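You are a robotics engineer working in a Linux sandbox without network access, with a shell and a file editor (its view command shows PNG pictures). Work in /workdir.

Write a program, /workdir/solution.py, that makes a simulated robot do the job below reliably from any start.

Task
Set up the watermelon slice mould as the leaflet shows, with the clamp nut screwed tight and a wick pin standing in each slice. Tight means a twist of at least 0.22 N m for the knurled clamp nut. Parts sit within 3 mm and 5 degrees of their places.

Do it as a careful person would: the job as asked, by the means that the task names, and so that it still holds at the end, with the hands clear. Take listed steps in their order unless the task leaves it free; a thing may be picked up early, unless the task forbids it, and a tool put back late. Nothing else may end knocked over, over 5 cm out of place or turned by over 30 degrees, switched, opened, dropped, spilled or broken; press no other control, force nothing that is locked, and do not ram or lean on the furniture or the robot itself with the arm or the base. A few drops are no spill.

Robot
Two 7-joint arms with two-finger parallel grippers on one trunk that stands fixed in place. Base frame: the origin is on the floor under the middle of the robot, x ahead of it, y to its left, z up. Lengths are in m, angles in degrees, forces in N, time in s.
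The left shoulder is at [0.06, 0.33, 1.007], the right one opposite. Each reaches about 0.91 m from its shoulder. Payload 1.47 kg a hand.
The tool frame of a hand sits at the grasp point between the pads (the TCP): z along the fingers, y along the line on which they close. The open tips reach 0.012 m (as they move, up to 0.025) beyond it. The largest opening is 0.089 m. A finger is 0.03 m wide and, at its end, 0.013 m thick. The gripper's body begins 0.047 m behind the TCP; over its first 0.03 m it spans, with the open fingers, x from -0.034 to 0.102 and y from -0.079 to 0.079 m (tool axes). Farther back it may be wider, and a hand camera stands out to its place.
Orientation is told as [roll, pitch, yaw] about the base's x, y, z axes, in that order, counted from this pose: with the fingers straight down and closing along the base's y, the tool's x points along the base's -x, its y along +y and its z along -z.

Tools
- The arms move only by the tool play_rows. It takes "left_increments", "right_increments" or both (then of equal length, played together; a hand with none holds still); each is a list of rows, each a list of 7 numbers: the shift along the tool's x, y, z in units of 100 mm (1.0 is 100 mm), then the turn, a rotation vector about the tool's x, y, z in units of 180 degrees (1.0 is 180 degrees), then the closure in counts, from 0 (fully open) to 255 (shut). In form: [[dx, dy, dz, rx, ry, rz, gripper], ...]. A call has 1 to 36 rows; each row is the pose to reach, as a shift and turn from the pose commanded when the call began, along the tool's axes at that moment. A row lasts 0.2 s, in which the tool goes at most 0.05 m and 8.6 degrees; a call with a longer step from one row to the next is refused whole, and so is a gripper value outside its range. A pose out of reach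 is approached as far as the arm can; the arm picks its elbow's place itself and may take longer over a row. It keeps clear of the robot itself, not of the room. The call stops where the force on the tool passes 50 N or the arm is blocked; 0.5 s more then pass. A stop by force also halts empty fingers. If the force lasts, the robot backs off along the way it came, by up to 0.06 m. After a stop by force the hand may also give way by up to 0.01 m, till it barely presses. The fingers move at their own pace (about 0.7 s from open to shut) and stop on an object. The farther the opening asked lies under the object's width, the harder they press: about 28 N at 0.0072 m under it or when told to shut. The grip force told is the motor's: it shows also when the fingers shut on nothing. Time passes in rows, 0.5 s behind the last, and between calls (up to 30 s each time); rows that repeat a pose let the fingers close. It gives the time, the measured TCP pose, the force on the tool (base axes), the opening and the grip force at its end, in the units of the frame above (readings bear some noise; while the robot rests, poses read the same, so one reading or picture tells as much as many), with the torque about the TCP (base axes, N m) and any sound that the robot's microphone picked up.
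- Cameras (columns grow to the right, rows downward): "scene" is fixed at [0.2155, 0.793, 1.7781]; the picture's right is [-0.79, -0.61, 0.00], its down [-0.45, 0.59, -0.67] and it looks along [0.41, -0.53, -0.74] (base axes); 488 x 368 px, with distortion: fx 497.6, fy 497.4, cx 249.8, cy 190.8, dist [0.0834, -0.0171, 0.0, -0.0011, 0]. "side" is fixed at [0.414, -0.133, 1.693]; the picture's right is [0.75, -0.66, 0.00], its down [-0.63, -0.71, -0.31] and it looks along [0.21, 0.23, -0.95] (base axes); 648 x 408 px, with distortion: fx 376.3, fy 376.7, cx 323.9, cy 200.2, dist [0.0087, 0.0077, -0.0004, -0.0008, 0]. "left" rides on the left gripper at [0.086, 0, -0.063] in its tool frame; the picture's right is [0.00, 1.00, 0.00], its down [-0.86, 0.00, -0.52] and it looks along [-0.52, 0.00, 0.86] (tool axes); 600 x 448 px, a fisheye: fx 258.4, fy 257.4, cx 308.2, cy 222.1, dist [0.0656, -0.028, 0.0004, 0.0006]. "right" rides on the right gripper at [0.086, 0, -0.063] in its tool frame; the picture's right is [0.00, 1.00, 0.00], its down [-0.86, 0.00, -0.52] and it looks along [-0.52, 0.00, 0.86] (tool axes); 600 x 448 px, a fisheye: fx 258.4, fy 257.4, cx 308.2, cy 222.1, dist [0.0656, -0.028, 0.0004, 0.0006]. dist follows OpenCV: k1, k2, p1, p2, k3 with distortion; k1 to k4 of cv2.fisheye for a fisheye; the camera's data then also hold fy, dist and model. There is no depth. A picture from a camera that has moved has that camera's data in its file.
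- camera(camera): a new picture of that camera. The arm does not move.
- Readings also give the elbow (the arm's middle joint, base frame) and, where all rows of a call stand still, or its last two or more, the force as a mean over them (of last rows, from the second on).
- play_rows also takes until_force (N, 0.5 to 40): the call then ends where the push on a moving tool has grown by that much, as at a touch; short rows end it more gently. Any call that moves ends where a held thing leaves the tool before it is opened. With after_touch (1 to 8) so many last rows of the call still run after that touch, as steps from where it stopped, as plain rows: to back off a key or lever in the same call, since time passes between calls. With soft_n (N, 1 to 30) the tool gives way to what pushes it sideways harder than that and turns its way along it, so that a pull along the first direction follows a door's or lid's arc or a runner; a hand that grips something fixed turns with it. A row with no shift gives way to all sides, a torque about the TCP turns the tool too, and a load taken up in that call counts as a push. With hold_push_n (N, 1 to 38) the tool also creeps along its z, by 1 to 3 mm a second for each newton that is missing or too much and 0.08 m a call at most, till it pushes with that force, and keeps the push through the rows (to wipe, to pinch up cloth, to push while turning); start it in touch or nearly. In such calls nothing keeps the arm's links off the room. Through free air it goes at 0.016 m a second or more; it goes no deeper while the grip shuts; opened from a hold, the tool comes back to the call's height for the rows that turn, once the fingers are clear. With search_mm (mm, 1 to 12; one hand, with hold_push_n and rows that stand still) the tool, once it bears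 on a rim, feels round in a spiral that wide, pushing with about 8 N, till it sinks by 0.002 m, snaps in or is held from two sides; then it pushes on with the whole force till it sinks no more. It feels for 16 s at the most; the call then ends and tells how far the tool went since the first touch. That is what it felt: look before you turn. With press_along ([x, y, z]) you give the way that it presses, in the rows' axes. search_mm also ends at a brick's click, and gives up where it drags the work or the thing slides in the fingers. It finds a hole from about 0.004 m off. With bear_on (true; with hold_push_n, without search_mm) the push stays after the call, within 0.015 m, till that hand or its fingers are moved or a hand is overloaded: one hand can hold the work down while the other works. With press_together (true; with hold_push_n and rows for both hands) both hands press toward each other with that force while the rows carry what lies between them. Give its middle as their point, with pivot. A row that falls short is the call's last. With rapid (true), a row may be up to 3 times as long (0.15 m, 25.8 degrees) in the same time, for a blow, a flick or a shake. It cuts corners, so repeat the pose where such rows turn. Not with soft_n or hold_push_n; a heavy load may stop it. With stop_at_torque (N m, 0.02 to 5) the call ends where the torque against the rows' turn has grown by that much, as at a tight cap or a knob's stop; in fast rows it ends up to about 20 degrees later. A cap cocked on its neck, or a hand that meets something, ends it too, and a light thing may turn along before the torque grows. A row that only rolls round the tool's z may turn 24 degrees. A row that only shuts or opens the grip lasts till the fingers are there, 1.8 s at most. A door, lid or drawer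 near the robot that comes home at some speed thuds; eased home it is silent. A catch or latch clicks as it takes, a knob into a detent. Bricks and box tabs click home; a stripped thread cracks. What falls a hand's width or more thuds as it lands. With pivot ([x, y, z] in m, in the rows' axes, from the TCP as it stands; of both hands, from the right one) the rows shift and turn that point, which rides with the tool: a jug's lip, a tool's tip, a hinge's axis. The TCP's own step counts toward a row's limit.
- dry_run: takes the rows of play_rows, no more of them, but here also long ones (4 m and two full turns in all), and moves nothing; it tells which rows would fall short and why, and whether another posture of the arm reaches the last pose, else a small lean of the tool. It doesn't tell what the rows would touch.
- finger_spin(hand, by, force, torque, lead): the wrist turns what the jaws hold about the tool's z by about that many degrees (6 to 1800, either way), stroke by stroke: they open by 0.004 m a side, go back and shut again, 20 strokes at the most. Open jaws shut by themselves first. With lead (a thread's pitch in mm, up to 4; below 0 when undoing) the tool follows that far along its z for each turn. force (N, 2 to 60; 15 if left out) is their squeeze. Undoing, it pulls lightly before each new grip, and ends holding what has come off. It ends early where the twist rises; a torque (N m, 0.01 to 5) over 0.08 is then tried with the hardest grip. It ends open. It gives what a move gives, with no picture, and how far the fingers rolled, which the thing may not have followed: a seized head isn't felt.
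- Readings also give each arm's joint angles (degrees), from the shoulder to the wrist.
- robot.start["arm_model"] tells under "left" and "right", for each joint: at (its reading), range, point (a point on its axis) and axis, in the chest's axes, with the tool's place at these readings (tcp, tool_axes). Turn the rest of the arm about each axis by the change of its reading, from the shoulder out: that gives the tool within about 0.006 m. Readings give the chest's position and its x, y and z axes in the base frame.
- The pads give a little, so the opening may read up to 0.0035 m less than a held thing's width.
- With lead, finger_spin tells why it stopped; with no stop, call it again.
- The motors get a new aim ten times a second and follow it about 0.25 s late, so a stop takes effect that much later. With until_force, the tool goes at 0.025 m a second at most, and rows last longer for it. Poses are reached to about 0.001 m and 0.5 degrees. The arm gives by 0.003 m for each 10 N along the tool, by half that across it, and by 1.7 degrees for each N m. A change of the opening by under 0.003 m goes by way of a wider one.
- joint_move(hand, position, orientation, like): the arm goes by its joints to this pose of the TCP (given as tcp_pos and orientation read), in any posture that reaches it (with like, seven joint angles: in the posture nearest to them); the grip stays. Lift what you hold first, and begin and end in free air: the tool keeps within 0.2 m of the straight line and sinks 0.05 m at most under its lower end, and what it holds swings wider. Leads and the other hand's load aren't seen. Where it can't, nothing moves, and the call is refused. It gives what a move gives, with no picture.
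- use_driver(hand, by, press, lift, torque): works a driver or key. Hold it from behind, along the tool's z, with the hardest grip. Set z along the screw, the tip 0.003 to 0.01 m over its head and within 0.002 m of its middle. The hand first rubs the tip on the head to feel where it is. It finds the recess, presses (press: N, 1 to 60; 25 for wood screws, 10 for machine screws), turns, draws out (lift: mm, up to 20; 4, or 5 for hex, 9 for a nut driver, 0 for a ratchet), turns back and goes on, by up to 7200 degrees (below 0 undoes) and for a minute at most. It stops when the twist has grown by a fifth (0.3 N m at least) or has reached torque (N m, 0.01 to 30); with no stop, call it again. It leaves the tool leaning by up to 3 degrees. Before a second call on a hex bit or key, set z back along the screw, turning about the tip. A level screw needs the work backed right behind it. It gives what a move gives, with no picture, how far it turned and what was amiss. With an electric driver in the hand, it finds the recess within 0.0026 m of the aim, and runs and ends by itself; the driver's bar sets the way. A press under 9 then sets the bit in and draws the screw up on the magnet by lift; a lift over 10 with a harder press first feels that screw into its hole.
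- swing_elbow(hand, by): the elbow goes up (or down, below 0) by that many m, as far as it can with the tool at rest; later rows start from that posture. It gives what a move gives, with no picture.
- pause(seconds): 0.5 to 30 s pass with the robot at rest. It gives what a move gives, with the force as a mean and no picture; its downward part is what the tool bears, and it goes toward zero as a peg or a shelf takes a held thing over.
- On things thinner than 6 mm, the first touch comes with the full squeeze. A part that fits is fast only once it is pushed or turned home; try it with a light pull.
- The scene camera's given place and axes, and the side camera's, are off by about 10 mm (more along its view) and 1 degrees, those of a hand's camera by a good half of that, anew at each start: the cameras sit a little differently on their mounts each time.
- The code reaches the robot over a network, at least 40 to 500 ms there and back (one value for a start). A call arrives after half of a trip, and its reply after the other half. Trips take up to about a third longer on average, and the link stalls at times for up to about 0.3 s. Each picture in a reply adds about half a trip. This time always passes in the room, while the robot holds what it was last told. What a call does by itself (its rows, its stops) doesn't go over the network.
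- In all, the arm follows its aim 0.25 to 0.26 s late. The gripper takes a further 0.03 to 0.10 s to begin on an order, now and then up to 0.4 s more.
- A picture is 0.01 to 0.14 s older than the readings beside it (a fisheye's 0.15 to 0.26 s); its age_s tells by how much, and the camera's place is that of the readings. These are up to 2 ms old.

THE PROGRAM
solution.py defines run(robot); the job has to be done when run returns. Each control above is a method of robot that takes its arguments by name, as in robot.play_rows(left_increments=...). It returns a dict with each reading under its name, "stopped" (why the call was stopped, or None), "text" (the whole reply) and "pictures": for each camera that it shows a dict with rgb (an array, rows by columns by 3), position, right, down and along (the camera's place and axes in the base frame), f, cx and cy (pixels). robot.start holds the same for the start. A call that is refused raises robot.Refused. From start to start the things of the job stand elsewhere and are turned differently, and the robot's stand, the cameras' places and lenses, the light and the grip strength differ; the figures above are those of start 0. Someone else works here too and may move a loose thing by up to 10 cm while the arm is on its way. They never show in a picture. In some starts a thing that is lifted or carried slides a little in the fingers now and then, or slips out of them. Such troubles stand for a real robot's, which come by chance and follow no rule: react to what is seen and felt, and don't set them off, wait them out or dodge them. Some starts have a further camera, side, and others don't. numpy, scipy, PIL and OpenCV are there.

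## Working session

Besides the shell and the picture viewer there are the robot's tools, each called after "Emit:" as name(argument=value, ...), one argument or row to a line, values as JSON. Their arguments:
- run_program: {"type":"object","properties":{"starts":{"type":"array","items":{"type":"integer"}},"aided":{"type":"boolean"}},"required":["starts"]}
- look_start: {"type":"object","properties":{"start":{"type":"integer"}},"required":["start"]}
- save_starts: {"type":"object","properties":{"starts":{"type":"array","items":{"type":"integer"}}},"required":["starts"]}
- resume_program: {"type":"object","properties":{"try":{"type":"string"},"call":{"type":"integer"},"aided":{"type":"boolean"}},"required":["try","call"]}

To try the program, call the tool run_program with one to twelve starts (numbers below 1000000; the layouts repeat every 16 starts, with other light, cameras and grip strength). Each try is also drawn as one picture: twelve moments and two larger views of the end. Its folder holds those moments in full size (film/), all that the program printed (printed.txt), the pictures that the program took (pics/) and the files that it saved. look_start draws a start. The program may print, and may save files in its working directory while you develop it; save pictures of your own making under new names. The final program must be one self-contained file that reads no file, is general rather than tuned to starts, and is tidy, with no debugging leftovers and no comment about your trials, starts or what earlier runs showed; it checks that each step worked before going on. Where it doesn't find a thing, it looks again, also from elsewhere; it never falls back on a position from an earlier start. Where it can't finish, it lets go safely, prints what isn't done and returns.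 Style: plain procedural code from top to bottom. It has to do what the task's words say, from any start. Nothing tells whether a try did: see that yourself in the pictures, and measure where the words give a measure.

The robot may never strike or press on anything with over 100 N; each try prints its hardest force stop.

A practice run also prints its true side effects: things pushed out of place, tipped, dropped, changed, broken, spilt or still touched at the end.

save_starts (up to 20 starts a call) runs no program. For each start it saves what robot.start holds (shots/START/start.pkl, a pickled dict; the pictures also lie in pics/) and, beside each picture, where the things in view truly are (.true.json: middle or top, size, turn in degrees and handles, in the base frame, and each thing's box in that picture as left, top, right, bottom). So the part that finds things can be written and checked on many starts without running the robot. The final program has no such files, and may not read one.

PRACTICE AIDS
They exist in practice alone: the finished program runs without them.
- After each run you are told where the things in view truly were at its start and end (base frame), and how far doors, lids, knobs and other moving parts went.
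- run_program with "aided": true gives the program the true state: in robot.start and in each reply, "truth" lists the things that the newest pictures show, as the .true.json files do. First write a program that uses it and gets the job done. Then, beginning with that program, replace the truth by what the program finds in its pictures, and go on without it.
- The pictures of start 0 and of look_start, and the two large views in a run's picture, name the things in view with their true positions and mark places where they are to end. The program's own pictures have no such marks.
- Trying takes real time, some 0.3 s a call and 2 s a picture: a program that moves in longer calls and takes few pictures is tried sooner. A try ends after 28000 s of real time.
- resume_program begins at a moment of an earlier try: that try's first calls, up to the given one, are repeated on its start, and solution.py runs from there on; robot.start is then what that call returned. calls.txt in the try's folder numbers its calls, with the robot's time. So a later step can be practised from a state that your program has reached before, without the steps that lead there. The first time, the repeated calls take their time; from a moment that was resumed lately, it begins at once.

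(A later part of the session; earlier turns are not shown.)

```bash
cd /workdir; cat src/2_camera.py
```

```text
# ---------------------------------------------------------------- the hand cameras

CAMERA_AT = np.array([0.086, 0, -0.063])
CAMERA_AXES = np.array([[0, -0.8556, -0.5176], [1, 0, 0], [0, -0.5176, 0.8556]])
MOUNT = {hand: np.zeros(6) for hand in SIDE}    # shift (m) and turn (rad) of each camera on its hand
BALANCE = {hand: np.ones(3) for hand in SIDE}   # gains that take the colour cast out


def look(hand):
    """A picture, with all that is needed to use it later."""
    picture = ROBOT["link"].camera(camera=hand)["pictures"][hand]
    shot = dict(picture, hand=hand, tool=FRAME[hand], rgb=picture["rgb"].astype(np.float32))
    shot["clear"] = clear_view(shot, NOW[hand + "_grip_width"])
    return shot


def camera_of(shot):
    """Place and axes of the camera."""
    mount = MOUNT[shot["hand"]]
    axes = shot["tool"][:3, :3] @ CAMERA_AXES @ cv2.Rodrigues(mount[3:])[0]
    return apply(shot["tool"], CAMERA_AT + mount[:3]), axes


def lens(shot, angle):
    return np.polyval([*shot["dist"][3::-1], 1], angle * angle)


def project(shot, points):
    eye, axes = camera_of(shot)
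    x, y, z = np.moveaxis((points - eye) @ axes, -1, 0)
    off_axis = np.hypot(x, y) + 1e-12
    angle = np.minimum(np.arctan2(off_axis, z), 1.45)
    scale = angle * lens(shot, angle) / off_axis
    return np.stack([shot["cx"] + shot["f"] * scale * x, shot["cy"] + shot["fy"] * scale * y], -1)


def rays(shot, pixels):
    """Lines of sight, in the camera's axes."""
    x, y = (pixels[..., 0] - shot["cx"]) / shot["f"], (pixels[..., 1] - shot["cy"]) / shot["fy"]
    angle = radius = np.hypot(x, y) + 1e-12
    for _ in range(6):
        angle = radius / lens(shot, angle)
    return np.stack([x / radius * np.sin(angle), y / radius * np.sin(angle), np.cos(angle)], -1)


def meet_level(shot, sight, z):
    eye, axes = camera_of(shot)
    way = sight @ axes.T
    return eye + way * (z - eye[2]) / way[:, 2:]


def sample(image, pixels):
    where = np.resize(pixels, (pixels.size // 512 + 1, 256, 2)).astype(np.float32)
    values = cv2.remap(image, where, None, cv2.INTER_LINEAR).reshape(-1, *image.shape[2:])
    return values[:pixels.size // 2].reshape(pixels.shape[:-1] + image.shape[2:])


def paint(image, pixels, value):
    cv2.fillConvexPoly(image, cv2.convexHull(np.round(pixels * 8).astype(np.int32)), value, shift=3)


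def tip_reach(opening):
    """How far the finger tips stand out beyond the TCP."""
    return np.interp(opening, [0.033, 0.046, 0.067, 0.089], [0.025, 0.0233, 0.0193, 0.012])


def clear_view(shot, opening):
    """1 where the picture shows the room, 0 on the gripper and outside the lens."""
    v, u = np.indices(shot["rgb"].shape[:2])
    clear = (np.hypot(u - shot["cx"], v - shot["cy"]) < 1.12 * shot["f"]).astype(np.float32)
    clear[:2] = clear[-2:] = 0
    pad, tip = opening / 2, tip_reach(opening)
    finger = [box((-0.016, 0.016), (pad - 0.0005, pad + 0.009), (tip - 0.039, tip + 0.001), 0.01),
              box((-0.01, 0.01), (pad, pad + 0.015), (tip - 0.039, tip + 0.001), 0.01),
              box((-0.021, 0.021), (pad - 0.002, pad + 0.024), (tip - 0.05, tip - 0.027), 0.01),
              box((-0.022, 0.022), (pad - 0.004, pad + 0.045), (-0.06, tip - 0.042), 0.01)]
    body = box((-0.03, 0.034), (-0.075, 0.075), (-0.06, -0.046), 0.01)
    for piece in [body] + finger + [points * [1, -1, 1] for points in finger]:
        paint(clear, project(shot, apply(shot["tool"], piece)), 0)
    return clear


def view_pose(hand, target, tilt, spin, distance, aside=0.0):
    """A tool pose whose camera has the target in front of it."""
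    sight = CAMERA_AXES @ [aside, -0.2, 1]
    pose = tool_at((0, 0, 0), [0, tilt, bearing(hand, target) + 180 + spin])
    pose = shifted(pose, target - apply(pose, CAMERA_AT + distance * sight / length(sight)))
    return raised(within_reach(hand, pose, target, 0.625), 0.1)


def view(hand, target, *how):
    travel(hand, view_pose(hand, target, *how))
    return look(hand)


# ---------------------------------------------------------------- the pan

RIM_RADIUS, RIM_HEIGHT, PAN_FLOOR = 0.0772, 0.047, 0.015
GLARE = {"rim": 0.0}    # how much larger the bright rim looks than it is
MAT_COLOUR = np.array([0.82, 1.0, 0.92])
CALIBRATION_VIEWS = [(35, -95, 0.19), (5, -60, 0.17), (10, 0, 0.26, 0.45), (8, 0, 0.19, -0.45), (35, 95, 0.19)]


def level_grid(middle, half, step):
    across = np.arange(-round(half / step), round(half / step) + 1) * step
    return middle + grid(across, across, [0.0])[:, :, 0]


def rings(middle, angles, radii):
    return middle + np.array([level(a) for a in angles])[:, None] * np.asarray(radii)[:, None]


def ring_scores(shot, image, places, step, radius, faint):
    """How well a bright disc of this radius, round each place of a level grid, fits an image."""
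    pixels = project(shot, places)
    slopes = np.gradient(cv2.GaussianBlur(sample(image, pixels), (0, 0), 1.2))
    weight = sample(shot["clear"], pixels) / (np.hypot(*slopes) + faint)
    around = level_grid(np.zeros(3), radius + 3 * step, step)
    distance = length(around, axis=2) + 1e-9
    ring = np.exp(-0.5 * ((distance - radius) / step) ** 2)
    return -sum(cv2.filter2D(slopes[i] * weight, -1, ring * around[..., i] / distance / ring.sum(),
                             borderType=cv2.BORDER_CONSTANT) for i in (0, 1))


def search_rim(shots, middle, half, heights, step):
    """Score and middle of the best rim near a place. Several pictures may disagree a little."""
    best = (-1.0, middle)
    for height in heights:
        places = level_grid(middle + height * UP, half + RIM_RADIUS, step)
        scores = [ring_scores(shot, np.log(shot["rgb"].min(2) + 20), places, step, RIM_RADIUS, 0.02) for shot in shots]
        score = np.mean([ndimage.maximum_filter(s, 3 * len(shots) - 2) for s in scores], 0)
        if score.max() > best[0]:
            best = score.max(), places.reshape(-1, 3)[score.argmax()]
    return best


def slot_heading(shot, middle, near):
    """The heading of the pan, within 30 degrees of near, from the six slots in its wall."""
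    angles = near + np.arange(0, 360, 0.5)
    pixels = project(shot, rings(middle, angles, np.linspace(0.071, 0.073, 4)))
    pale = np.log(sample(shot["rgb"].min(2), pixels).mean(1) + 20)
    seen = ndimage.gaussian_filter1d(sample(shot["clear"], pixels).min(1), 8, mode="wrap") > 0.97
    dip = ndimage.gaussian_filter1d(pale, 10, mode="wrap") - ndimage.gaussian_filter1d(pale, 2, mode="wrap")
    return angles[np.clip(dip * seen, 0, 0.15).reshape(6, -1).sum(0).argmax()] - 30


def rim_edge(shot, middle, reach):
    """Lines of sight to the outer edge of the rim."""
    pixels = project(shot, rings(middle, range(0, 360, 3), RIM_RADIUS + np.arange(-reach, reach, 0.0001)))
    colours = sample(shot["rgb"], pixels)
    fall = -ndimage.gaussian_filter1d(colours.min(2), 5, axis=1, order=1, mode="nearest")
    line, at = np.arange(len(fall)), fall.argmax(1)
    inner = colours[line, np.maximum(at - 12, 0)]
    good = (at > 4) & (at < fall.shape[1] - 5) & (fall[line, at] > 0.9) & (inner.min(1) > 0.72 * inner.max(1))
    good &= sample(shot["clear"], pixels).min(1) > 0.99
    return rays(shot, pixels[line, at][good])


def rim_slots(shot, middle, yaw, reach):
    """Lines of sight to the middles of the wall slots, and their angles in the pan."""
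    across = np.arange(-reach - 0.006, reach + 0.006, 0.0001)[:, None, None]
    found, angles = [], []
    for angle in range(30, 360, 60):
        strip = rings(middle, [yaw + angle], np.linspace(0.0712, 0.0724, 4)) + across * level(yaw + angle + 90)
        pixels = project(shot, strip)
        pale = sample(shot["rgb"].min(2), pixels).mean(1)
        slope = ndimage.gaussian_filter1d(pale, 4, order=1, mode="nearest")
        pair = np.minimum(-slope[:-46], slope[46:])
        at = pair.argmax() + 23
        if pair.max() < 0.5 or sample(shot["clear"], pixels).min() < 0.99 or not 45 < at < len(pale) - 45:
            continue
        dark = pale[at - 15:at + 15].min()
        sides = [np.flatnonzero(run <= dark + 0.6 * (np.median(run[-12:]) - dark))
                 for run in (pale[at:at + 45], pale[at:at - 45:-1])]
        if all(len(side) for side in sides) and 25 < sides[0][-1] + sides[1][-1] < 68:
            found.append(pixels[at + (sides[0][-1] - sides[1][-1]) // 2].mean(0))
            angles.append(angle)
    return rays(shot, np.reshape(found, (-1, 2))), np.array(angles)


def rim_marks(shot, middle, yaw, reach):
    return (rim_edge(shot, middle, reach), *rim_slots(shot, middle, yaw, reach))


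def rim_misfit(shot, marks, middle, yaw):
    edge, slots = (meet_level(shot, sight, middle[2]) - middle for sight in marks[:2])
    angles = np.radians(yaw + marks[2])
    return np.r_[(length(edge, axis=1) - RIM_RADIUS - GLARE["rim"]) / 0.0006,
                 (slots[:, 1] * np.cos(angles) - slots[:, 0] * np.sin(angles)) / 0.0004]


def calibrate(shots, rough):
    """Work out where the pan is and how the cameras sit, from pictures of its rim."""
    def misfit(x):
        MOUNT.update(left=x[:6], right=x[6:12])
        GLARE["rim"] = x[16]
        parts = [rim_misfit(shot, found, x[12:15], math.degrees(x[15])) for shot, found in zip(shots, marks)]
        return np.concatenate(parts + [x[:12] / 0.011, [x[16] / 0.0002]])

    middles = [search_rim([shot], rough, 0.03, np.arange(-0.03, 0.031, 0.005), 0.0015)[1] for shot in shots]
    yaw = np.median([slot_heading(shot, middle, 0) for shot, middle in zip(shots, middles)])
    marks = [rim_marks(shot, middle, yaw, 0.004) for shot, middle in zip(shots, middles)]
    x = np.r_[np.zeros(12), np.median(middles, 0), math.radians(yaw), 0]
    for _ in range(3):
        x = least_squares(misfit, x, loss="soft_l1", x_scale=1e-3).x
        errors = misfit(x)
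        marks = [rim_marks(shot, x[12:15], math.degrees(x[15]), 0.002) for shot in shots]
    FRAME["pan"] = pose_at(x[12:15] - RIM_HEIGHT * UP, [0, 0, math.degrees(x[15])])
    for hand in SIDE:
        mat = apply(FRAME["pan"], box((0.11, 0.19), (-0.25, 0.25), (0, 0), 0.01))
        colours = np.vstack([sample(shot["rgb"], project(shot, mat))[sample(shot["clear"], project(shot, mat)) > 0.99]
                             for shot in shots if shot["hand"] == hand])
        BALANCE[hand] = MAT_COLOUR / np.median(colours / (colours[:, 1:2] + 1e-6), 0)
    return (np.abs(errors) < 0.7).sum() > 70 * len(shots)


def track_pan(shot):
    """Follow the pan, which lies loose on the board. Tells whether it was seen."""
    middle, yaw = apply(FRAME["pan"], RIM_HEIGHT * UP), heading(FRAME["pan"][:, 0])
    for search in (0, 0.12):
        if search:
            score, middle = search_rim([shot], middle, search, [0], 0.0015)
            if score < 0.4:
                break
        yaw = max(yaw, slot_heading(shot, middle, yaw), key=lambda yaw: len(rim_slots(shot, middle, yaw, 0.002)[1]))
        x = np.zeros(3)
        for reach in (0.004, 0.002):
            marks = rim_marks(shot, middle + [x[0], x[1], 0], yaw + x[2], reach)
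            fit = least_squares(lambda x: np.r_[rim_misfit(shot, marks, middle + [x[0], x[1], 0], yaw + x[2]),
                                                x / [0.002, 0.002, 0.6]],
                                x, loss="cauchy", f_scale=0.7, x_scale=[1e-3, 1e-3, 1])
            x = fit.x
        if (np.abs(fit.fun) < 0.8).sum() > 30:
            FRAME["pan"] = pose_at(middle + [x[0], x[1], -RIM_HEIGHT], [0, 0, yaw + x[2]])
            return True
    return False
```

```bash
cd /workdir; cat src/3_things.py
```

```text
# ---------------------------------------------------------------- the things of the job

# Convex pieces. The first piece of a part is the one that shows its colour best.
SHAPES = {
    "core": [cylinder(0.0167, 0, 0.032)],
    "divider": [box((-0.03, 0.03), (-0.001, 0.001), (0, 0.032)), box((-0.012, 0.012), (-0.001, 0.001), (0.032, 0.048))],
    "nut": [cylinder(0.016, 0.02, 0.038), cylinder(0.019, 0, 0.003), cylinder(0.008, 0.003, 0.02)],
    "pin": [cylinder(0.006, 0.049, 0.06)],
    "board": [box((-0.02, 0.06), (0.11, 0.32), (0, 0.0145)), box((-0.065, 0.025), (-0.286, -0.144), (0, 0.019))],
}
DESK = -0.009
ROUND_THE_BOARD = [
    box((-0.5, 0.6), (-0.8, 0.8), (DESK, DESK)),
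    box((-0.105, 0.205), (-0.35, 0.35), (DESK, 0)),
    box((-0.6, 0.6), (-0.8, -0.57), (0, 0.6)),      # the wall beside the desk
    *[box((0.23 + 0.012 * k, 0.5), (-0.4, 0.4), (0, 0.012 + 0.021 * k)) for k in range(12)],    # the leaflet
]
PAN_PIECES = [
    cylinder(0.075, 0, PAN_FLOOR), cylinder(0.006, 0, 0.058),
    *[rings(RIM_HEIGHT * UP, [a, a + 15], [0.0703, 0.0778]).reshape(-1, 3) for a in range(0, 360, 15)],
]
STORES = {
    "divider": [pose_at((0.02, 0.125 + 0.036 * k, 0)) for k in range(6)],
    "pin": [pose_at((x, y, 0)) for y in (-0.16, -0.215, -0.27) for x in (0.01, -0.05)],
}
SEATS = {
    "core": [pose_at(PAN_FLOOR * UP, [0, 0, 30])],
    "divider": [pose_at(0.0425 * level(a) + PAN_FLOOR * UP, [0, 0, a]) for a in (270, 330, 30, 90, 210, 150)],
    "nut": [pose_at(0.0547 * UP)],
    "pin": [pose_at(0.048 * level(a) + 0.005 * UP) for a in (60, 120, 0, 180, 300, 240)],
}
BOARD = {"kind": "board"}
PARTS = []      # each has its kind, its sockets, the frame that it is on, its pose there, and the grasps that failed


def list_parts():
    """The parts in the order of the leaflet. Dividers and pins stand in racks; the core and the nut lie anywhere."""
    for kind, seats in SEATS.items():
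        for seat, store in zip(seats, STORES.get(kind, [None])):
            part = dict(kind=kind, sockets={"pan": seat}, on=None, pose=np.eye(4), failed=[], tumbled=False)
            if store is not None:
                part.update(sockets={"pan": seat, "board": store}, on="board", pose=store)
            yield part


def parts_of(kind):
    return [part for part in PARTS if part["kind"] == kind]


def seated(kind):
    return [part for part in parts_of(kind) if part["on"] == "pan"]


def pose_of(part):
    return FRAME[part["on"]] @ part["pose"]


def note_pose(part, frame, pose):
    part.update(on=frame, pose=inverse(FRAME[frame]) @ pose)


def middle_of(kind, pose):
    return apply(pose, SHAPES[kind][0].mean(0))


def pieces_of(kind, pose):
    return [apply(pose, piece) for piece in SHAPES[kind]]


def surroundings(part):
    """The convex pieces of everything that lies on the desk, but for this part."""
    pieces = [apply(FRAME["board"], piece) for piece in ROUND_THE_BOARD]
    pieces += [apply(FRAME["pan"], piece) for piece in PAN_PIECES]
    if part is not BOARD:
        pieces += pieces_of("board", FRAME["board"])
    for other in PARTS:
        if other is not part and other["on"] in ("pan", "board", "room"):
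            pieces += pieces_of(other["kind"], pose_of(other))
    return pieces


def map_cell(points):
    return (points[..., :2] - [0.1, -0.9]) / 0.0015


def height_map(part):
    heights = np.zeros((1200, 800), np.float32)
    for piece in sorted(surroundings(part), key=lambda piece: piece[:, 2].max()):
        paint(heights, map_cell(piece), float(piece[:, 2].max()))
    return heights


def ground(heights, points):
    cell = np.clip(np.round(map_cell(points)).astype(int), 0, [799, 1199])
    return heights[cell[..., 1], cell[..., 0]]


def in_sight(shot, points, heights):
    way = camera_of(shot)[0] - points
    way /= length(way, axis=-1, keepdims=True)
    seen = sample(shot["clear"], project(shot, points)) > 0.99
    for distance in np.r_[0.002:0.04:0.002, 0.04:0.1:0.003]:
        probe = points + distance * way
        seen &= probe[..., 2] > ground(heights, probe)
    return seen


# ---------------------------------------------------------------- seeing parts

# How far a pose may be off: three shifts, then three turns.
STANDING = np.array([0.006, 0.006, 0, 0, 0, 6])
SLOTTED = np.array([0.0002, 0.0002, 0.0001, 3, 3, 0.2])
SEATED = np.array([0.0005, 0.0005, 0.002, 3, 3, 1])
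ANYHOW = np.array([0.01, 0.01, 0.01, 20, 20, 20])


def belonging(shot, kind):
    """For each pixel, from 0 to 1, how clearly it has the colour of this kind of thing."""
    if kind not in shot:
        r, g, b = np.moveaxis(np.log(cv2.GaussianBlur(shot["rgb"], (0, 0), 0.7) * BALANCE[shot["hand"]] + 8), 2, 0)
        red, yellow = r - g, g - b
        dark = np.percentile(g[shot["clear"] > 0], 70) - g
        margins = {"core": [(red - yellow - 0.22) / 0.25],
                   "divider": [(yellow - red - 0.52) / 0.35, (0.04 - red) / 0.15],
                   "pin": [(yellow - 0.6) / 0.35, (red + 0.04) / 0.15],
                   "nut": [(dark - 0.45) / 0.25, (0.15 - abs(red)) / 0.08, (0.17 - abs(yellow)) / 0.08],
                   "board": [(red - 0.05) / 0.2, (yellow - 0.15) / 0.15, (0.7 - yellow) / 0.2]}[kind]
        shot[kind] = np.clip(0.5 + np.min(margins, 0), 0, 1).astype(np.float32)
    return shot[kind]


def contour(shot, piece):
    """Points all round the outline of a convex piece, as the camera sees it."""
    eye, axes = camera_of(shot)
    local = (piece - eye) @ axes
    order = cv2.convexHull(np.float32(1000 * local[:, :2] / np.maximum(local[:, 2:], 0.01)), returnPoints=False)[:, 0]
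    corners = piece[np.r_[order, order[0]]]
    along = np.r_[0, np.cumsum(length(np.diff(project(shot, corners), axis=0), axis=1))]
    marks = np.linspace(0, along[-1], max(8, round(along[-1] / 1.5)), endpoint=False)
    return np.stack([np.interp(marks, along, corners[:, i]) for i in range(3)], -1)


def silhouette(shot, pieces):
    mask = np.zeros(shot["clear"].shape, np.float32)
    for piece in pieces:
        paint(mask, project(shot, contour(shot, piece)), 1)
    return mask


def look_alikes(shot, part):
    """Where the picture shows other known parts of the same kind."""
    others = [other for other in parts_of(part["kind"]) if other is not part and other["on"]]
    mask = silhouette(shot, [piece for other in others for piece in pieces_of(other["kind"], pose_of(other))])
    return cv2.dilate(mask, np.ones((3, 3)))


def outline_edges(shot, kind, pose, heights, others, reach):
    """Visible points of a part's outline, their outward directions, and how far out the picture has the edge."""
    pieces = pieces_of(kind, pose)
    loops = [contour(shot, piece) for piece in pieces]
    along = np.vstack([np.roll(project(shot, loop), -1, 0) - np.roll(project(shot, loop), 1, 0) for loop in loops])
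    outward = along[:, ::-1] * [1, -1] / (length(along, axis=1, keepdims=True) + 1e-9)
    points = np.vstack(loops)
    outside = project(shot, points) + 2.5 * outward
    usable = (sample(silhouette(shot, pieces) + others, outside) < 0.5) & (sample(shot["clear"], outside) > 0.99)
    usable &= in_sight(shot, points, heights)
    points, outward = points[usable], outward[usable]
    offsets = np.arange(-reach - 2, reach + 2.1, 0.2)
    pixels = project(shot, points)[:, None] + offsets[:, None] * outward[:, None]
    ends = -5 * ndimage.gaussian_filter1d(sample(belonging(shot, kind), pixels), 4, 1, 1, mode="nearest")
    ends *= ndimage.minimum_filter1d(sample(shot["clear"], pixels), 15, 1) * (np.abs(offsets) <= reach + 0.5)
    rough = offsets[(ends * (1 - 0.5 * np.abs(offsets) / (reach + 2))).argmax(1)]
    sharpness = length(ndimage.gaussian_filter1d(sample(shot["rgb"], pixels), 3, 1, 1, mode="nearest"), axis=2)
    edge = offsets[(sharpness * np.exp(-0.5 * ((offsets - rough[:, None]) / 1.3) ** 2)).argmax(1)]
    return points, outward, np.where(ends.max(1) > 0.1, edge, np.nan)


def matches(shots, part, pose):
    """For each picture: the visible points of the outline, and the share of them that it bears out."""
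    heights = height_map(part)
    edges = [outline_edges(shot, part["kind"], pose, heights, look_alikes(shot, part), 3)[2] for shot in shots]
    return np.array([(len(edge), (np.abs(edge) < 1.3).sum() / max(1, len(edge))) for edge in edges])


def fit(shots, part, pose, spread, reaches=(10, 5, 3, 2), about=None):
    """The pose near this one whose outline fits the pictures best. The spread is in the axes of about."""
    def changed(x):
        return about @ pose_at(x[:3] * spread[:3], x[3:] * spread[3:]) @ inverse(about) @ pose

    def misfit(x):
        now = changed(x)
        errors = np.concatenate([((project(shot, apply(now, points)) - pixels) * outward).sum(1)
                                 for shot, points, outward, pixels in edges]) / tolerance
        return np.r_[np.sign(errors) * np.sqrt(np.log1p(errors ** 2)) * 0.5, x]

    about = pose if about is None else about
    heights, others, x = height_map(part), [look_alikes(shot, part) for shot in shots], np.zeros(6)
    for reach in reaches:
        edges, tolerance = [], 0.3 * reach
        for shot, mask in zip(shots, others):
            points, outward, edge = outline_edges(shot, part["kind"], changed(x), heights, mask, reach)
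            points, outward, edge = (values[np.isfinite(edge)] for values in (points, outward, edge))
            edges.append((shot, apply(inverse(changed(x)), points), outward,
                          project(shot, points) + edge[:, None] * outward))
        x = least_squares(misfit, x, max_nfev=6).x
    return changed(x)


def fit_pin(shot, upright):
    """The pose of a pin that leans in its hole, from the bright top of its head; None if that is not seen."""
    r, g, b = np.moveaxis(shot["rgb"] * BALANCE[shot["hand"]], 2, 0)
    places = level_grid(apply(upright, 0.059 * UP), 0.017, 0.0002)
    scores = ring_scores(shot, np.float32(np.minimum(r, g) - 0.7 * b), places, 0.0002, 0.006, 15)
    top = places.reshape(-1, 3)[scores.argmax()]
    if scores.max() < 0.17:
        return None
    return turned(upright, np.degrees(np.cross(UP, top - upright[:3, 3]) / 0.06), upright[:3, 3])


def fit_core_face(shots, pose):
    """The pose of the core from the grooves and the bore in its top face."""
    face = level_grid(0.032 * UP, 0.018, 0.0006).reshape(-1, 3)
    face = face[length(face[:, :2], axis=1) < 0.018]
    spokes = face @ np.array([level(a) for a in range(0, 360, 30)]).T
    groove = ((spokes[:, ::2] > 0.0123) & (np.abs(np.roll(spokes, 3, 1)[:, ::2]) < 0.0021)).any(1)
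    solid = ~groove & (spokes[:, 1::2].max(1) > 0.0066) & (length(face[:, :2], axis=1) < 0.0165)
    redness = [cv2.GaussianBlur(shot["rgb"][..., 0] - shot["rgb"][..., 1], (0, 0), 0.7) for shot in shots]

    def misfit(x):
        points = apply(pose @ pose_at([x[0] / 1000, x[1] / 1000, 0], [0, 0, x[2]]), face)
        seen = [sample(image, project(shot, points)) for shot, image in zip(shots, redness)]
        return np.concatenate([(s - s.mean()) / (s.std() + 1) - (solid - solid.mean()) / solid.std() for s in seen])

    x = min(([0, 0, yaw] for yaw in range(-30, 30, 3)), key=lambda x: length(misfit(x)))
    x = minimize(lambda x: length(misfit(x)), x, method="Nelder-Mead",
                 options={"initial_simplex": x + np.diag([1, 1, 3, 0])[:, :3], "xatol": 0.03}).x
    return pose @ pose_at([x[0] / 1000, x[1] / 1000, 0], [0, 0, x[2]])


def bevel_shine(shot, pose):
    """How much the edges of the core's upper face shine. Its top end is bevelled; its foot is plain."""
    red = np.log(cv2.GaussianBlur(shot["rgb"][..., 0], (0, 0), 0.7) + 8)
    ridges = cv2.morphologyEx(red, cv2.MORPH_TOPHAT, cv2.getStructuringElement(cv2.MORPH_ELLIPSE, (5, 5)))
    face = apply(pose, rings(0.032 * UP, range(0, 360, 2), np.arange(0.0065, 0.0135, 0.0004)))
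    return np.percentile(sample(ridges, project(shot, face)), 99)


def evidence(shots, part, points):
    """For each point: the pictures that show the part's colour there, less twice those that show none."""
    heights = height_map(part)
    coloured, known = [], []
    for shot in shots:
        pixels, others = project(shot, points), look_alikes(shot, part)
        image = cv2.dilate(belonging(shot, part["kind"]), np.ones((3, 3))) * shot["clear"]
        known.append(sample(cv2.dilate(others, np.ones((3, 3))), pixels) > 0.5)
        coloured.append((sample(image, pixels) > 0.5) & ~known[-1])
    likely = (np.sum(coloured, 0) >= min(2, len(shots))) & (points[..., 2] > ground(heights, points) - 0.001)
    score = np.full(likely.shape, -2.0)
    score[likely] = sum(np.where(yes[likely], 1, -2.0 * ~unsure[likely]) * in_sight(shot, points[likely], heights)
                        for shot, yes, unsure in zip(shots, coloured, known))
    return score


def sightings(shots, part):
    """Places on the desk where the pictures agree on the part's colour, the clearest first."""
    points = apply(FRAME["board"], grid(np.arange(-0.14, 0.24, 0.004), np.arange(-0.56, 0.44, 0.004),
                                        np.arange(DESK + 0.001, 0.075, 0.0045)))
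    score = evidence(shots, part, points)
    labels, count = ndimage.label(score >= 2, np.ones((3, 3, 3)))
    blobs = sorted(range(1, count + 1), key=lambda i: -((score[labels == i] - 1) ** 2).sum())
    return [np.average(points[labels == i], 0, (score[labels == i] - 1) ** 2) for i in blobs[:4]]


def fit_quality(shots, part, pose):
    """From 0 to 1: how well a pose explains both the edges and the colour in the pictures."""
    counts, shares = matches(shots, part, pose).T
    inside = near = 1e-9
    for shot in shots:
        mask = cv2.dilate(silhouette(shot, pieces_of(part["kind"], pose)), np.ones((3, 3)))
        colour = (belonging(shot, part["kind"]) > 0.7) * shot["clear"] * (1 - look_alikes(shot, part))
        inside += (colour * mask).sum()
        near += (colour * cv2.dilate(mask, np.ones((21, 21)))).sum()
    return counts @ shares / (counts.sum() + 20) * inside / near


def search_pose(shots, part, place):
    """The pose of a part that stands, leans or lies about this place, and its quality."""
    kind, across = part["kind"], np.arange(-0.05, 0.0501, 0.002)
    cloud = place + grid(across, across, across)
    score = evidence(shots, part, cloud)
    body = np.vstack([piece.mean(0) + (piece - piece.mean(0)) * share
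                      for piece in SHAPES[kind] for share in (0.3, 0.6, 0.9)]) - SHAPES[kind][0].mean(0)
    spots = np.argwhere(score >= max(2, 0.6 * score.max()))
    spots = spots[::len(spots) // 250 + 1]
    guesses = []
    for tilt in range(0, 181 if len(spots) else 0, 15):
        for yaw in np.linspace(0, 360, max(1, round(20 * math.sin(math.radians(tilt)))), endpoint=False):
            for spin in range(0, 180, 15) if kind == "divider" else [0]:
                pose = pose_at(angles=[0, tilt, yaw]) @ pose_at(angles=[0, 0, spin])
                cells = np.clip(spots[:, None] + np.round(apply(pose, body) / 0.002).astype(int), 0, len(across) - 1)
                worth = score[tuple(cells.T)].mean(0)
                spot = cloud[tuple(spots[worth.argmax()])]
                guesses.append((worth.max(), shifted(pose, spot - middle_of(kind, pose))))
    tried, best = [], (None, 0.0)
    for _, pose in sorted(guesses, key=lambda guess: -guess[0]):
        if len(tried) < 10 and all(length((pose - other)[:3, :3]) > 0.55 for other in tried):
            tried.append(pose)
            pose = fit(shots, part, pose, ANYHOW, (8, 5, 3), pose_at(middle_of(kind, pose)))
            best = max(best, (pose, fit_quality(shots, part, pose)), key=lambda found: found[1])
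    return best


def shaft_scores(shots, part, head, ways):
    """From 0 to 1: how clearly the pictures show a thin shaft that runs from the head in each direction."""
    heights, score, weight = height_map(part), 0, 12
    points = head + ways[:, None] * np.linspace(0.008, 0.054, 24)[:, None]
    for shot in shots:
        image = np.log(cv2.GaussianBlur(shot["rgb"], (0, 0), 0.6) + 15)
        across = np.cross(ways[:, None], points - camera_of(shot)[0])
        across *= 0.003 / (length(across, axis=2, keepdims=True) + 1e-9)
        left, middle, right = (sample(image, project(shot, points + side * across)) for side in (-1, 0, 1))
        ridge = length(middle - (left + right) / 2, axis=2) - length(left - right, axis=2) / 2
        seen = in_sight(shot, points, heights) & (sample(belonging(shot, "pin"), project(shot, points)) < 0.5)
        score, weight = score + (np.tanh(ridge / 0.3) * seen).sum(1), weight + seen.sum(1)
    return score / weight * (points[:, -1, 2] > ground(heights, points[:, -1]) - 0.001)


def search_pin(shots, part, place):
    """The pose of a pin whose head is about this place, and its quality."""
    pose = pose_at(place - 0.0545 * UP)
    ways = np.array([-pose_at(angles=[0, tilt, yaw])[:3, 2] for tilt in range(1, 180, 3)
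                     for yaw in np.arange(0, 360, 3 / math.sin(math.radians(tilt)))])
    for _ in range(3):
        pose = fit(shots, part, pose, ANYHOW * [1, 1, 1, 0, 0, 0])
        head = middle_of("pin", pose)
        scores = shaft_scores(shots, part, head, ways)
        way = ways[scores.argmax()]
        pose = pose_at(head + 0.0545 * way, [0, math.degrees(math.acos(-way[2])), heading(-way)])
        ways = way + level_grid(np.zeros(3), 0.1, 0.008).reshape(-1, 3) @ pose[:3, :3].T
        ways /= length(ways, axis=1, keepdims=True)
    dbg("  pin", scores.max(), fit_quality(shots, part, pose))  #dev
    return pose, min(2.5 * scores.max(), 1.5 * fit_quality(shots, part, pose))
```

```bash
cd /workdir; cat src/4_planner.py
```

```text
# ---------------------------------------------------------------- choosing a grasp

def hold_at(point, axes, width, play, insets, shifts=(0,), tilts=range(-35, 36, 5), press=0, shut=0):
    """A way to hold a part, in mm.

    The point lies between the pads. They close along the first of the axes and come from the second, at one
    of the tilts. The play is how much wider than the part they open, when they come and when they go. The
    point may lie by one of the insets from the end of the fingers and by one of the shifts from their middle.
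    On a thin part, the fingers press on by so much, to reach whatever it lies on. They shut to the width given.
    """
    closing, side = (np.eye(3)["xyz".index(axis)] for axis in axes)
    frame = pose_at(np.array(point) / 1000)
    frame[:3, :3] = np.c_[np.cross(closing, side), closing, side]
    return dict(frame=frame, width=width / 1000, coming=(width + play[0]) / 1000, going=(width + play[1]) / 1000,
                insets=insets, shifts=shifts, tilts=tilts, press=press / 1000, shut=shut / 1000)


ALL_ROUND, FROM_BELOW, CORNERS = range(-180, 180, 10), range(120, 241, 10), (0, 15, -15)
# The first two holds of each kind are those that put it in its socket.
HOLDS = {
    "core": [hold_at((0, 0, 23), "yz", 34, (20, 10), (10, 6), (0, 6, -6), range(-110, 111, 5)),
             hold_at((0, 0, 25), "yz", 34, (7, 7), (6,), (5, -5, 10, -10), ALL_ROUND),
             hold_at((0, 0, 9), "yz", 34, (16, 10), (8, 4), (0, 6, -6), FROM_BELOW),
             hold_at((0, 0, 16), "zy", 32, (14, 8), (4, -6))],
    "divider": [hold_at((0, 0, 36), "yz", 2, (16, 7), (10, 7), (0, 6, -6), range(-60, 61, 5)),
                hold_at((0, 0, 40), "yz", 2, (8, 7), (7,), (0, 6, -6), range(-60, 61, 10)),
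                hold_at((0, 0, 16), "xy", 60, (9, 8), (0,), CORNERS, press=4, shut=57.6),
                hold_at((0, 0, 24), "zy", 48, (9, 8), (0,), CORNERS, press=4, shut=45.6),
                hold_at((28, 0, 16), "zy", 32, (9, 8), (0,), tilts=(-10, 0, 10), press=3, shut=29.6),
                *[hold_at((0, 0, z), "xz", 60, (7, 7), (5,), (0, 10, -10), ALL_ROUND, shut=57.6) for z in (27, 5)],
                *[hold_at((x, 0, z), "yz", 2, (9, 7), (4,), (0, 10, -10), ALL_ROUND)
                  for x, z in ((25, 27), (25, 5), (0, 5), (7, 43))]],
    "nut": [hold_at((0, 0, 30), "yz", 32, (18, 10), (8, 5), (0, 6, -6), range(-105, 106, 5)),
            hold_at((0, 0, 31), "yz", 32, (7, 7), (5,), (5, -5, 10, -10), ALL_ROUND),
            hold_at((0, 0, 2), "yz", 38, (14, 10), (8,), (0,), FROM_BELOW),
            hold_at((0, 0, 19), "zy", 38, (14, 8), (4, -6))],
    "pin": [hold_at((0, 0, 55), "yz", 12, (16, 3.5), (6, 3.6), (0, 4, -4, 8, -8, 11, -11), range(-60, 61, 5)),
            hold_at((0, 0, 55), "yz", 12, (7, 5), (4, 2), (0, 5, -5, 10, -10), ALL_ROUND),
            hold_at((0, 0, 24), "xy", 3, (9, 8), (1,), (0, 8, -8, 14, -14), range(-40, 41, 5), press=3),
            *[hold_at((0, 0, z), "xy", 3, (7, 5), (3, 1), (0, 10, -10), range(-60, 61, 15)) for z in (6, 18)]],
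}
SYMMETRY = {"core": 60, "divider": 180, "nut": 15, "pin": 15}
FREE_SPOTS = [(-0.065, 0.12), (0.13, 0.08), (0.13, -0.08), (-0.06, -0.11), (0.12, 0.2), (0.1, -0.2), (-0.065, 0.22)]
UPWARD = np.array([math.cos(rise) * level(a) + math.sin(rise) * UP
                   for a in np.arange(0, 360, 7.5) for rise in np.radians(np.arange(0, 91, 5))])


@functools.cache
def hand_pieces(width, opening):
    """Boxes round the hand and its wrist while the fingers travel between these openings."""
    inner, outer, tip = width / 2, opening / 2, tip_reach(width)
    finger = [box((-0.015, 0.015), (inner, outer + 0.0128), (tip - 0.039, tip)),
              box((-0.011, 0.011), (inner, outer + 0.0167), (-0.035, tip - 0.017)),
              box((-0.018, 0.018), (inner, outer + 0.02), (-0.047, -0.033)),
              box((-0.005, 0.005), (inner, outer + 0.041), (-0.047, -0.01 - 0.25 * width))]
    return np.array(finger + [piece * [1, -1, 1] for piece in finger] + [
        box((-0.036, 0.06), (-0.079, 0.079), (-0.077, -0.047)),
        box((0.06, 0.115), (-0.03, 0.03), (-0.1, -0.047)),
        box((-0.07, 0.05), (-0.05, 0.05), (-0.25, -0.09))])


def obstacle(pieces, directions):
    """The directions, and how far each piece reaches along each of them."""
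    return directions, np.array([(piece @ directions).max(0) for piece in pieces], np.float32)


def obstacles_of(part):
    return obstacle(surroundings(part), FRAME["pan"][:3, :3] @ UPWARD.T)


def clearance(obstacles, pieces):
    directions, extents = obstacles
    return min((np.float32(piece @ directions).min(0) - extents).max(1).min() for piece in pieces)


def strain(hand, tools, height):
    """How awkward it is for the arm to take each of these poses, and to lift from it to that height."""
    lifted = tools.copy()
    lifted[:, 2, 3] = FRAME["pan"][2, 3] + height
    span, twist, bend, spin = np.abs(arm_posture(hand, np.stack([tools, lifted])))
    pitch = np.degrees(np.arcsin(np.clip(tools[:, 2, 0], -1, 1)))
    roll = np.degrees(np.arctan2(tools[:, 2, 1], -tools[:, 2, 2]))
    able = ((span > 0.28) & (span < [[0.642], [0.655]]) & (twist < 95) & (bend > 15) & (spin < 150)).all(0)
    able &= (np.abs(roll) < 50) & (pitch > -50) & (pitch < 70)
    cost = spin[0] / 30 + 200 * np.maximum(0, span.max(0) - 0.615) + (np.abs(pitch - 10) + np.abs(roll)) / 10
    return np.where(able, cost, np.inf)


def grasps_of(holds, flips=(0,)):
    """Each hold with each pose of the tool on the part, and its drawback."""
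    grasps = []
    for rank, hold in enumerate(holds):
        for inset, shift, tilt, flip in itertools.product(hold["insets"], hold["shifts"], hold["tilts"], flips):
            tool = hold["frame"] @ tool_at((0, 0, 0), [0, tilt, 0]) @ pose_at(angles=[0, 0, flip])
            off_pad = pose_at([shift / 1000, 0, inset / 1000 - tip_reach(hold["width"])])
            grasps.append((hold, tool @ off_pad, 3 * rank + 2 * (hold["insets"][0] - inset) + 0.04 * shift ** 2))
    return grasps


def carrying_height(kind):
    return HOLDS[kind][0]["frame"][2, 3] + 0.112


def alike(poses, step):
    """The poses, and those that differ from them by steps round the part's axis."""
    return [pose @ pose_at(angles=[0, 0, angle]) for pose in poses for angle in range(0, 360, step)]


def plan_move(part, grasps, starts, ends, hands=tuple(SIDE)):
    """The cheapest grasp that takes a part at one of the starts and leaves it at one of the ends, or None.

    If starts or ends is None, that half of the move is left open.
    """
    def best(poses, opening, limit):
        if poses is None:
            return 0, None
        costs = strain(hand, np.reshape(poses, (-1, 4, 4)) @ grasp, carrying_height(part["kind"]))
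        found = np.inf, None
        for i in np.argsort(costs):
            if costs[i] >= min(limit, found[0]):
                break
            gap = clearance(obstacles, apply(poses[i] @ grasp, hand_pieces(hold["width"], opening)))
            if gap > 0.0002:
                found = min(found, (costs[i] + 2000 * max(0, 0.008 - gap), poses[i]), key=lambda option: option[0])
        return found

    obstacles, plan, lowest = obstacles_of(part), None, 1000
    for (hold, grasp, cost), hand in itertools.product(grasps, hands):
        cost += 3 * sum(who == hand and length(grasp - how) < 0.4 for who, how in part["failed"])
        first, start = best(starts, hold["coming"], lowest - cost) if cost < lowest else (np.inf, None)
        second, end = best(ends, hold["going"], lowest - cost - first) if cost + first < lowest else (np.inf, None)
        if cost + first + second < lowest:
            lowest = cost + first + second
            plan = dict(hand=hand, hold=hold, grasp=grasp, start=start, end=end)
    return plan


def plan_touch(part, top):
    """A hand, and the pose in which its shut fingers rest on the top of a part, as upright as may be."""
    obstacles, options = obstacles_of(part), []
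    for hand, spin, shift in itertools.product(SIDE, range(-90, 91, 15), (0, 0.005)):
        toward = bearing(hand, top)
        tool = tool_at(top + tip_reach(0) * UP - shift * level(toward), [0, 0, toward + 180 + spin])
        tool = within_reach(hand, tool, top, 0.635)
        tilt = 180 - lean(tool)
        tool = shifted(tool, 0.006 * math.tan(math.radians(tilt)) * UP)
        gap = clearance(obstacles, apply(tool, hand_pieces(0, 0)))
        options.append((tilt + abs(spin) / 30 + 100 * shift + 3000 * max(0, 0.005 - gap), hand, tool))
    return min(options, key=lambda option: option[0])[1:]


def plan_drag(part):
    """A hand, the pose in which it rests on a part, and the stroke that brings the part out into the open."""
    pieces, obstacles = pieces_of(part["kind"], pose_of(part)), obstacles_of(part)
    corners = np.vstack(pieces)
    top = corners[corners[:, 2] > corners[:, 2].max() - 0.003].mean(0)
    hand, tool = plan_touch(part, top)
    moving = [piece + 0.008 * UP for piece in pieces] + list(apply(tool, hand_pieces(0, 0)))

    def merit(angle):
        gaps = [clearance(obstacles, [piece + far * level(angle) for piece in moving]) for far in (0.01, 0.02, 0.04)]
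        return sum(gaps) - 0.005 * level(angle) @ level(bearing(hand, top))

    return hand, tool, 0.035 * level(max(range(0, 360, 15), key=merit))


def resting_places(part, poses):
    """The part, turned as in these poses, on each other spot of the mat that is free."""
    kind, obstacles, places = part["kind"], obstacles_of(part), []
    for (x, y), pose in itertools.product(FREE_SPOTS, poses):
        spot = apply(FRAME["board"], (x, y, 0))
        corners = np.vstack([*pieces_of(kind, pose), pose[:3, 3]])
        pose = shifted(pose, spot - [*(corners.min(0) + corners.max(0))[:2] / 2, corners[:, 2].min()])
        free = clearance(obstacles, pieces_of(kind, shifted(pose, 0.012 * UP))) > 0.0115
        if free and length(spot - middle_of(kind, pose_of(part))) > 0.045:
            places.append(pose)
    return places


def meeting_place(tools, start):
    """A pose of a part in which both hands, with these poses on it, can hold it; or None. Best not over the pan."""
    left, right = (-tools[hand][:3, 2] for hand in SIDE)
    between = np.eye(4)
    between[:3, :3] = [axis / (length(axis) + 1e-9) for axis in (np.cross(left, right), left - right, left + right)]
    between[:3, 3] = -between[:3, :3] @ (0.03 * UP)
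    poses = np.array([pose_at(apply(FRAME["board"], (x, y, 0.15)), [0, -out, yaw]) @ between for x in (0.02, -0.04)
                      for y in (-0.17, 0, 0.17) for out in (0, 15, 30) for yaw in (-50, -25, 0, 25, 50)])
    costs = sum(strain(hand, poses @ tools[hand] @ pose_at(-0.03 * UP), 0.2) for hand in SIDE)
    aside = (poses[:, 1, 3] - FRAME["pan"][1, 3]) * np.sign(start[1, 3] - FRAME["pan"][1, 3]) > 0.1
    return poses[(costs - 10 * aside).argmin()] if costs.min() < 30 and abs(left @ right) < 0.7 else None


def plan_hand_over(part, grasps, starts, sockets):
    """One hand lifts a part and holds it out, so that the other can take it by its top."""
    for giver in sorted(SIDE, key=lambda hand: length(starts[0][:3, 3] - shoulder(hand))):
        taking = plan_move(part, grasps_of(HOLDS[part["kind"]][:1]), None, sockets, [OTHER[giver]])
        if taking is None:
            continue
        tools = [turn @ taking["grasp"] for turn in alike([np.eye(4)], 180)]
        taker = obstacle([apply(tool, piece) for tool in tools
                          for piece in hand_pieces(taking["hold"]["width"], taking["hold"]["coming"])],
                         np.r_[UPWARD, -UPWARD][::3].T)
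        options = [(hold, grasp, cost) for hold, grasp, cost in grasps
                   if clearance(taker, apply(grasp, hand_pieces(hold["width"], hold["going"]))) > 0.003]
        while giving := plan_move(part, options, starts, None, [giver]):
            for turn, tool in zip(alike([np.eye(4)], 180), tools):
                meeting = meeting_place({giver: giving["grasp"], OTHER[giver]: tool}, starts[0])
                if meeting is not None:
                    return dict(giving, then=dict(taking, grasp=tool, start=meeting, end=taking["end"] @ turn))
            options = [option for option in options if length(option[1] - giving["grasp"]) > 0.4]
    return None


def choose_plan(part, frame):
    """Straight into its socket on that frame; else by way of the other hand or of the mat; else just up and away."""
    kind, pose = part["kind"], pose_of(part)
    starts = alike([pose], SYMMETRY[kind] if kind == "divider" or lean(pose) < 1 else 15)
    usual, every = grasps_of(HOLDS[kind][:2]), grasps_of(HOLDS[kind], (0, 180))
    if frame in part["sockets"] and (kind != "core" or lean(pose) < 1):
        sockets = alike([FRAME[frame] @ part["sockets"][frame]], SYMMETRY[kind])
        plan = plan_move(part, usual, starts, sockets) or kind in STORES and plan_hand_over(part, every, starts, sockets)
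        if plan:
            plan.get("then", plan)["into"] = frame
            return plan
    lying = [pose_at(angles=[0, 90, yaw]) @ pose_at(angles=[0, 0, 90]) for yaw in (135, 180, 225)]
    return (kind not in STORES and plan_move(part, usual, starts, alike(resting_places(part, [np.eye(4)]), 30))
            or plan_move(part, every, starts, alike(resting_places(part, lying), 180 if kind == "divider" else 30))
            or plan_move(part, every, starts, None))
```

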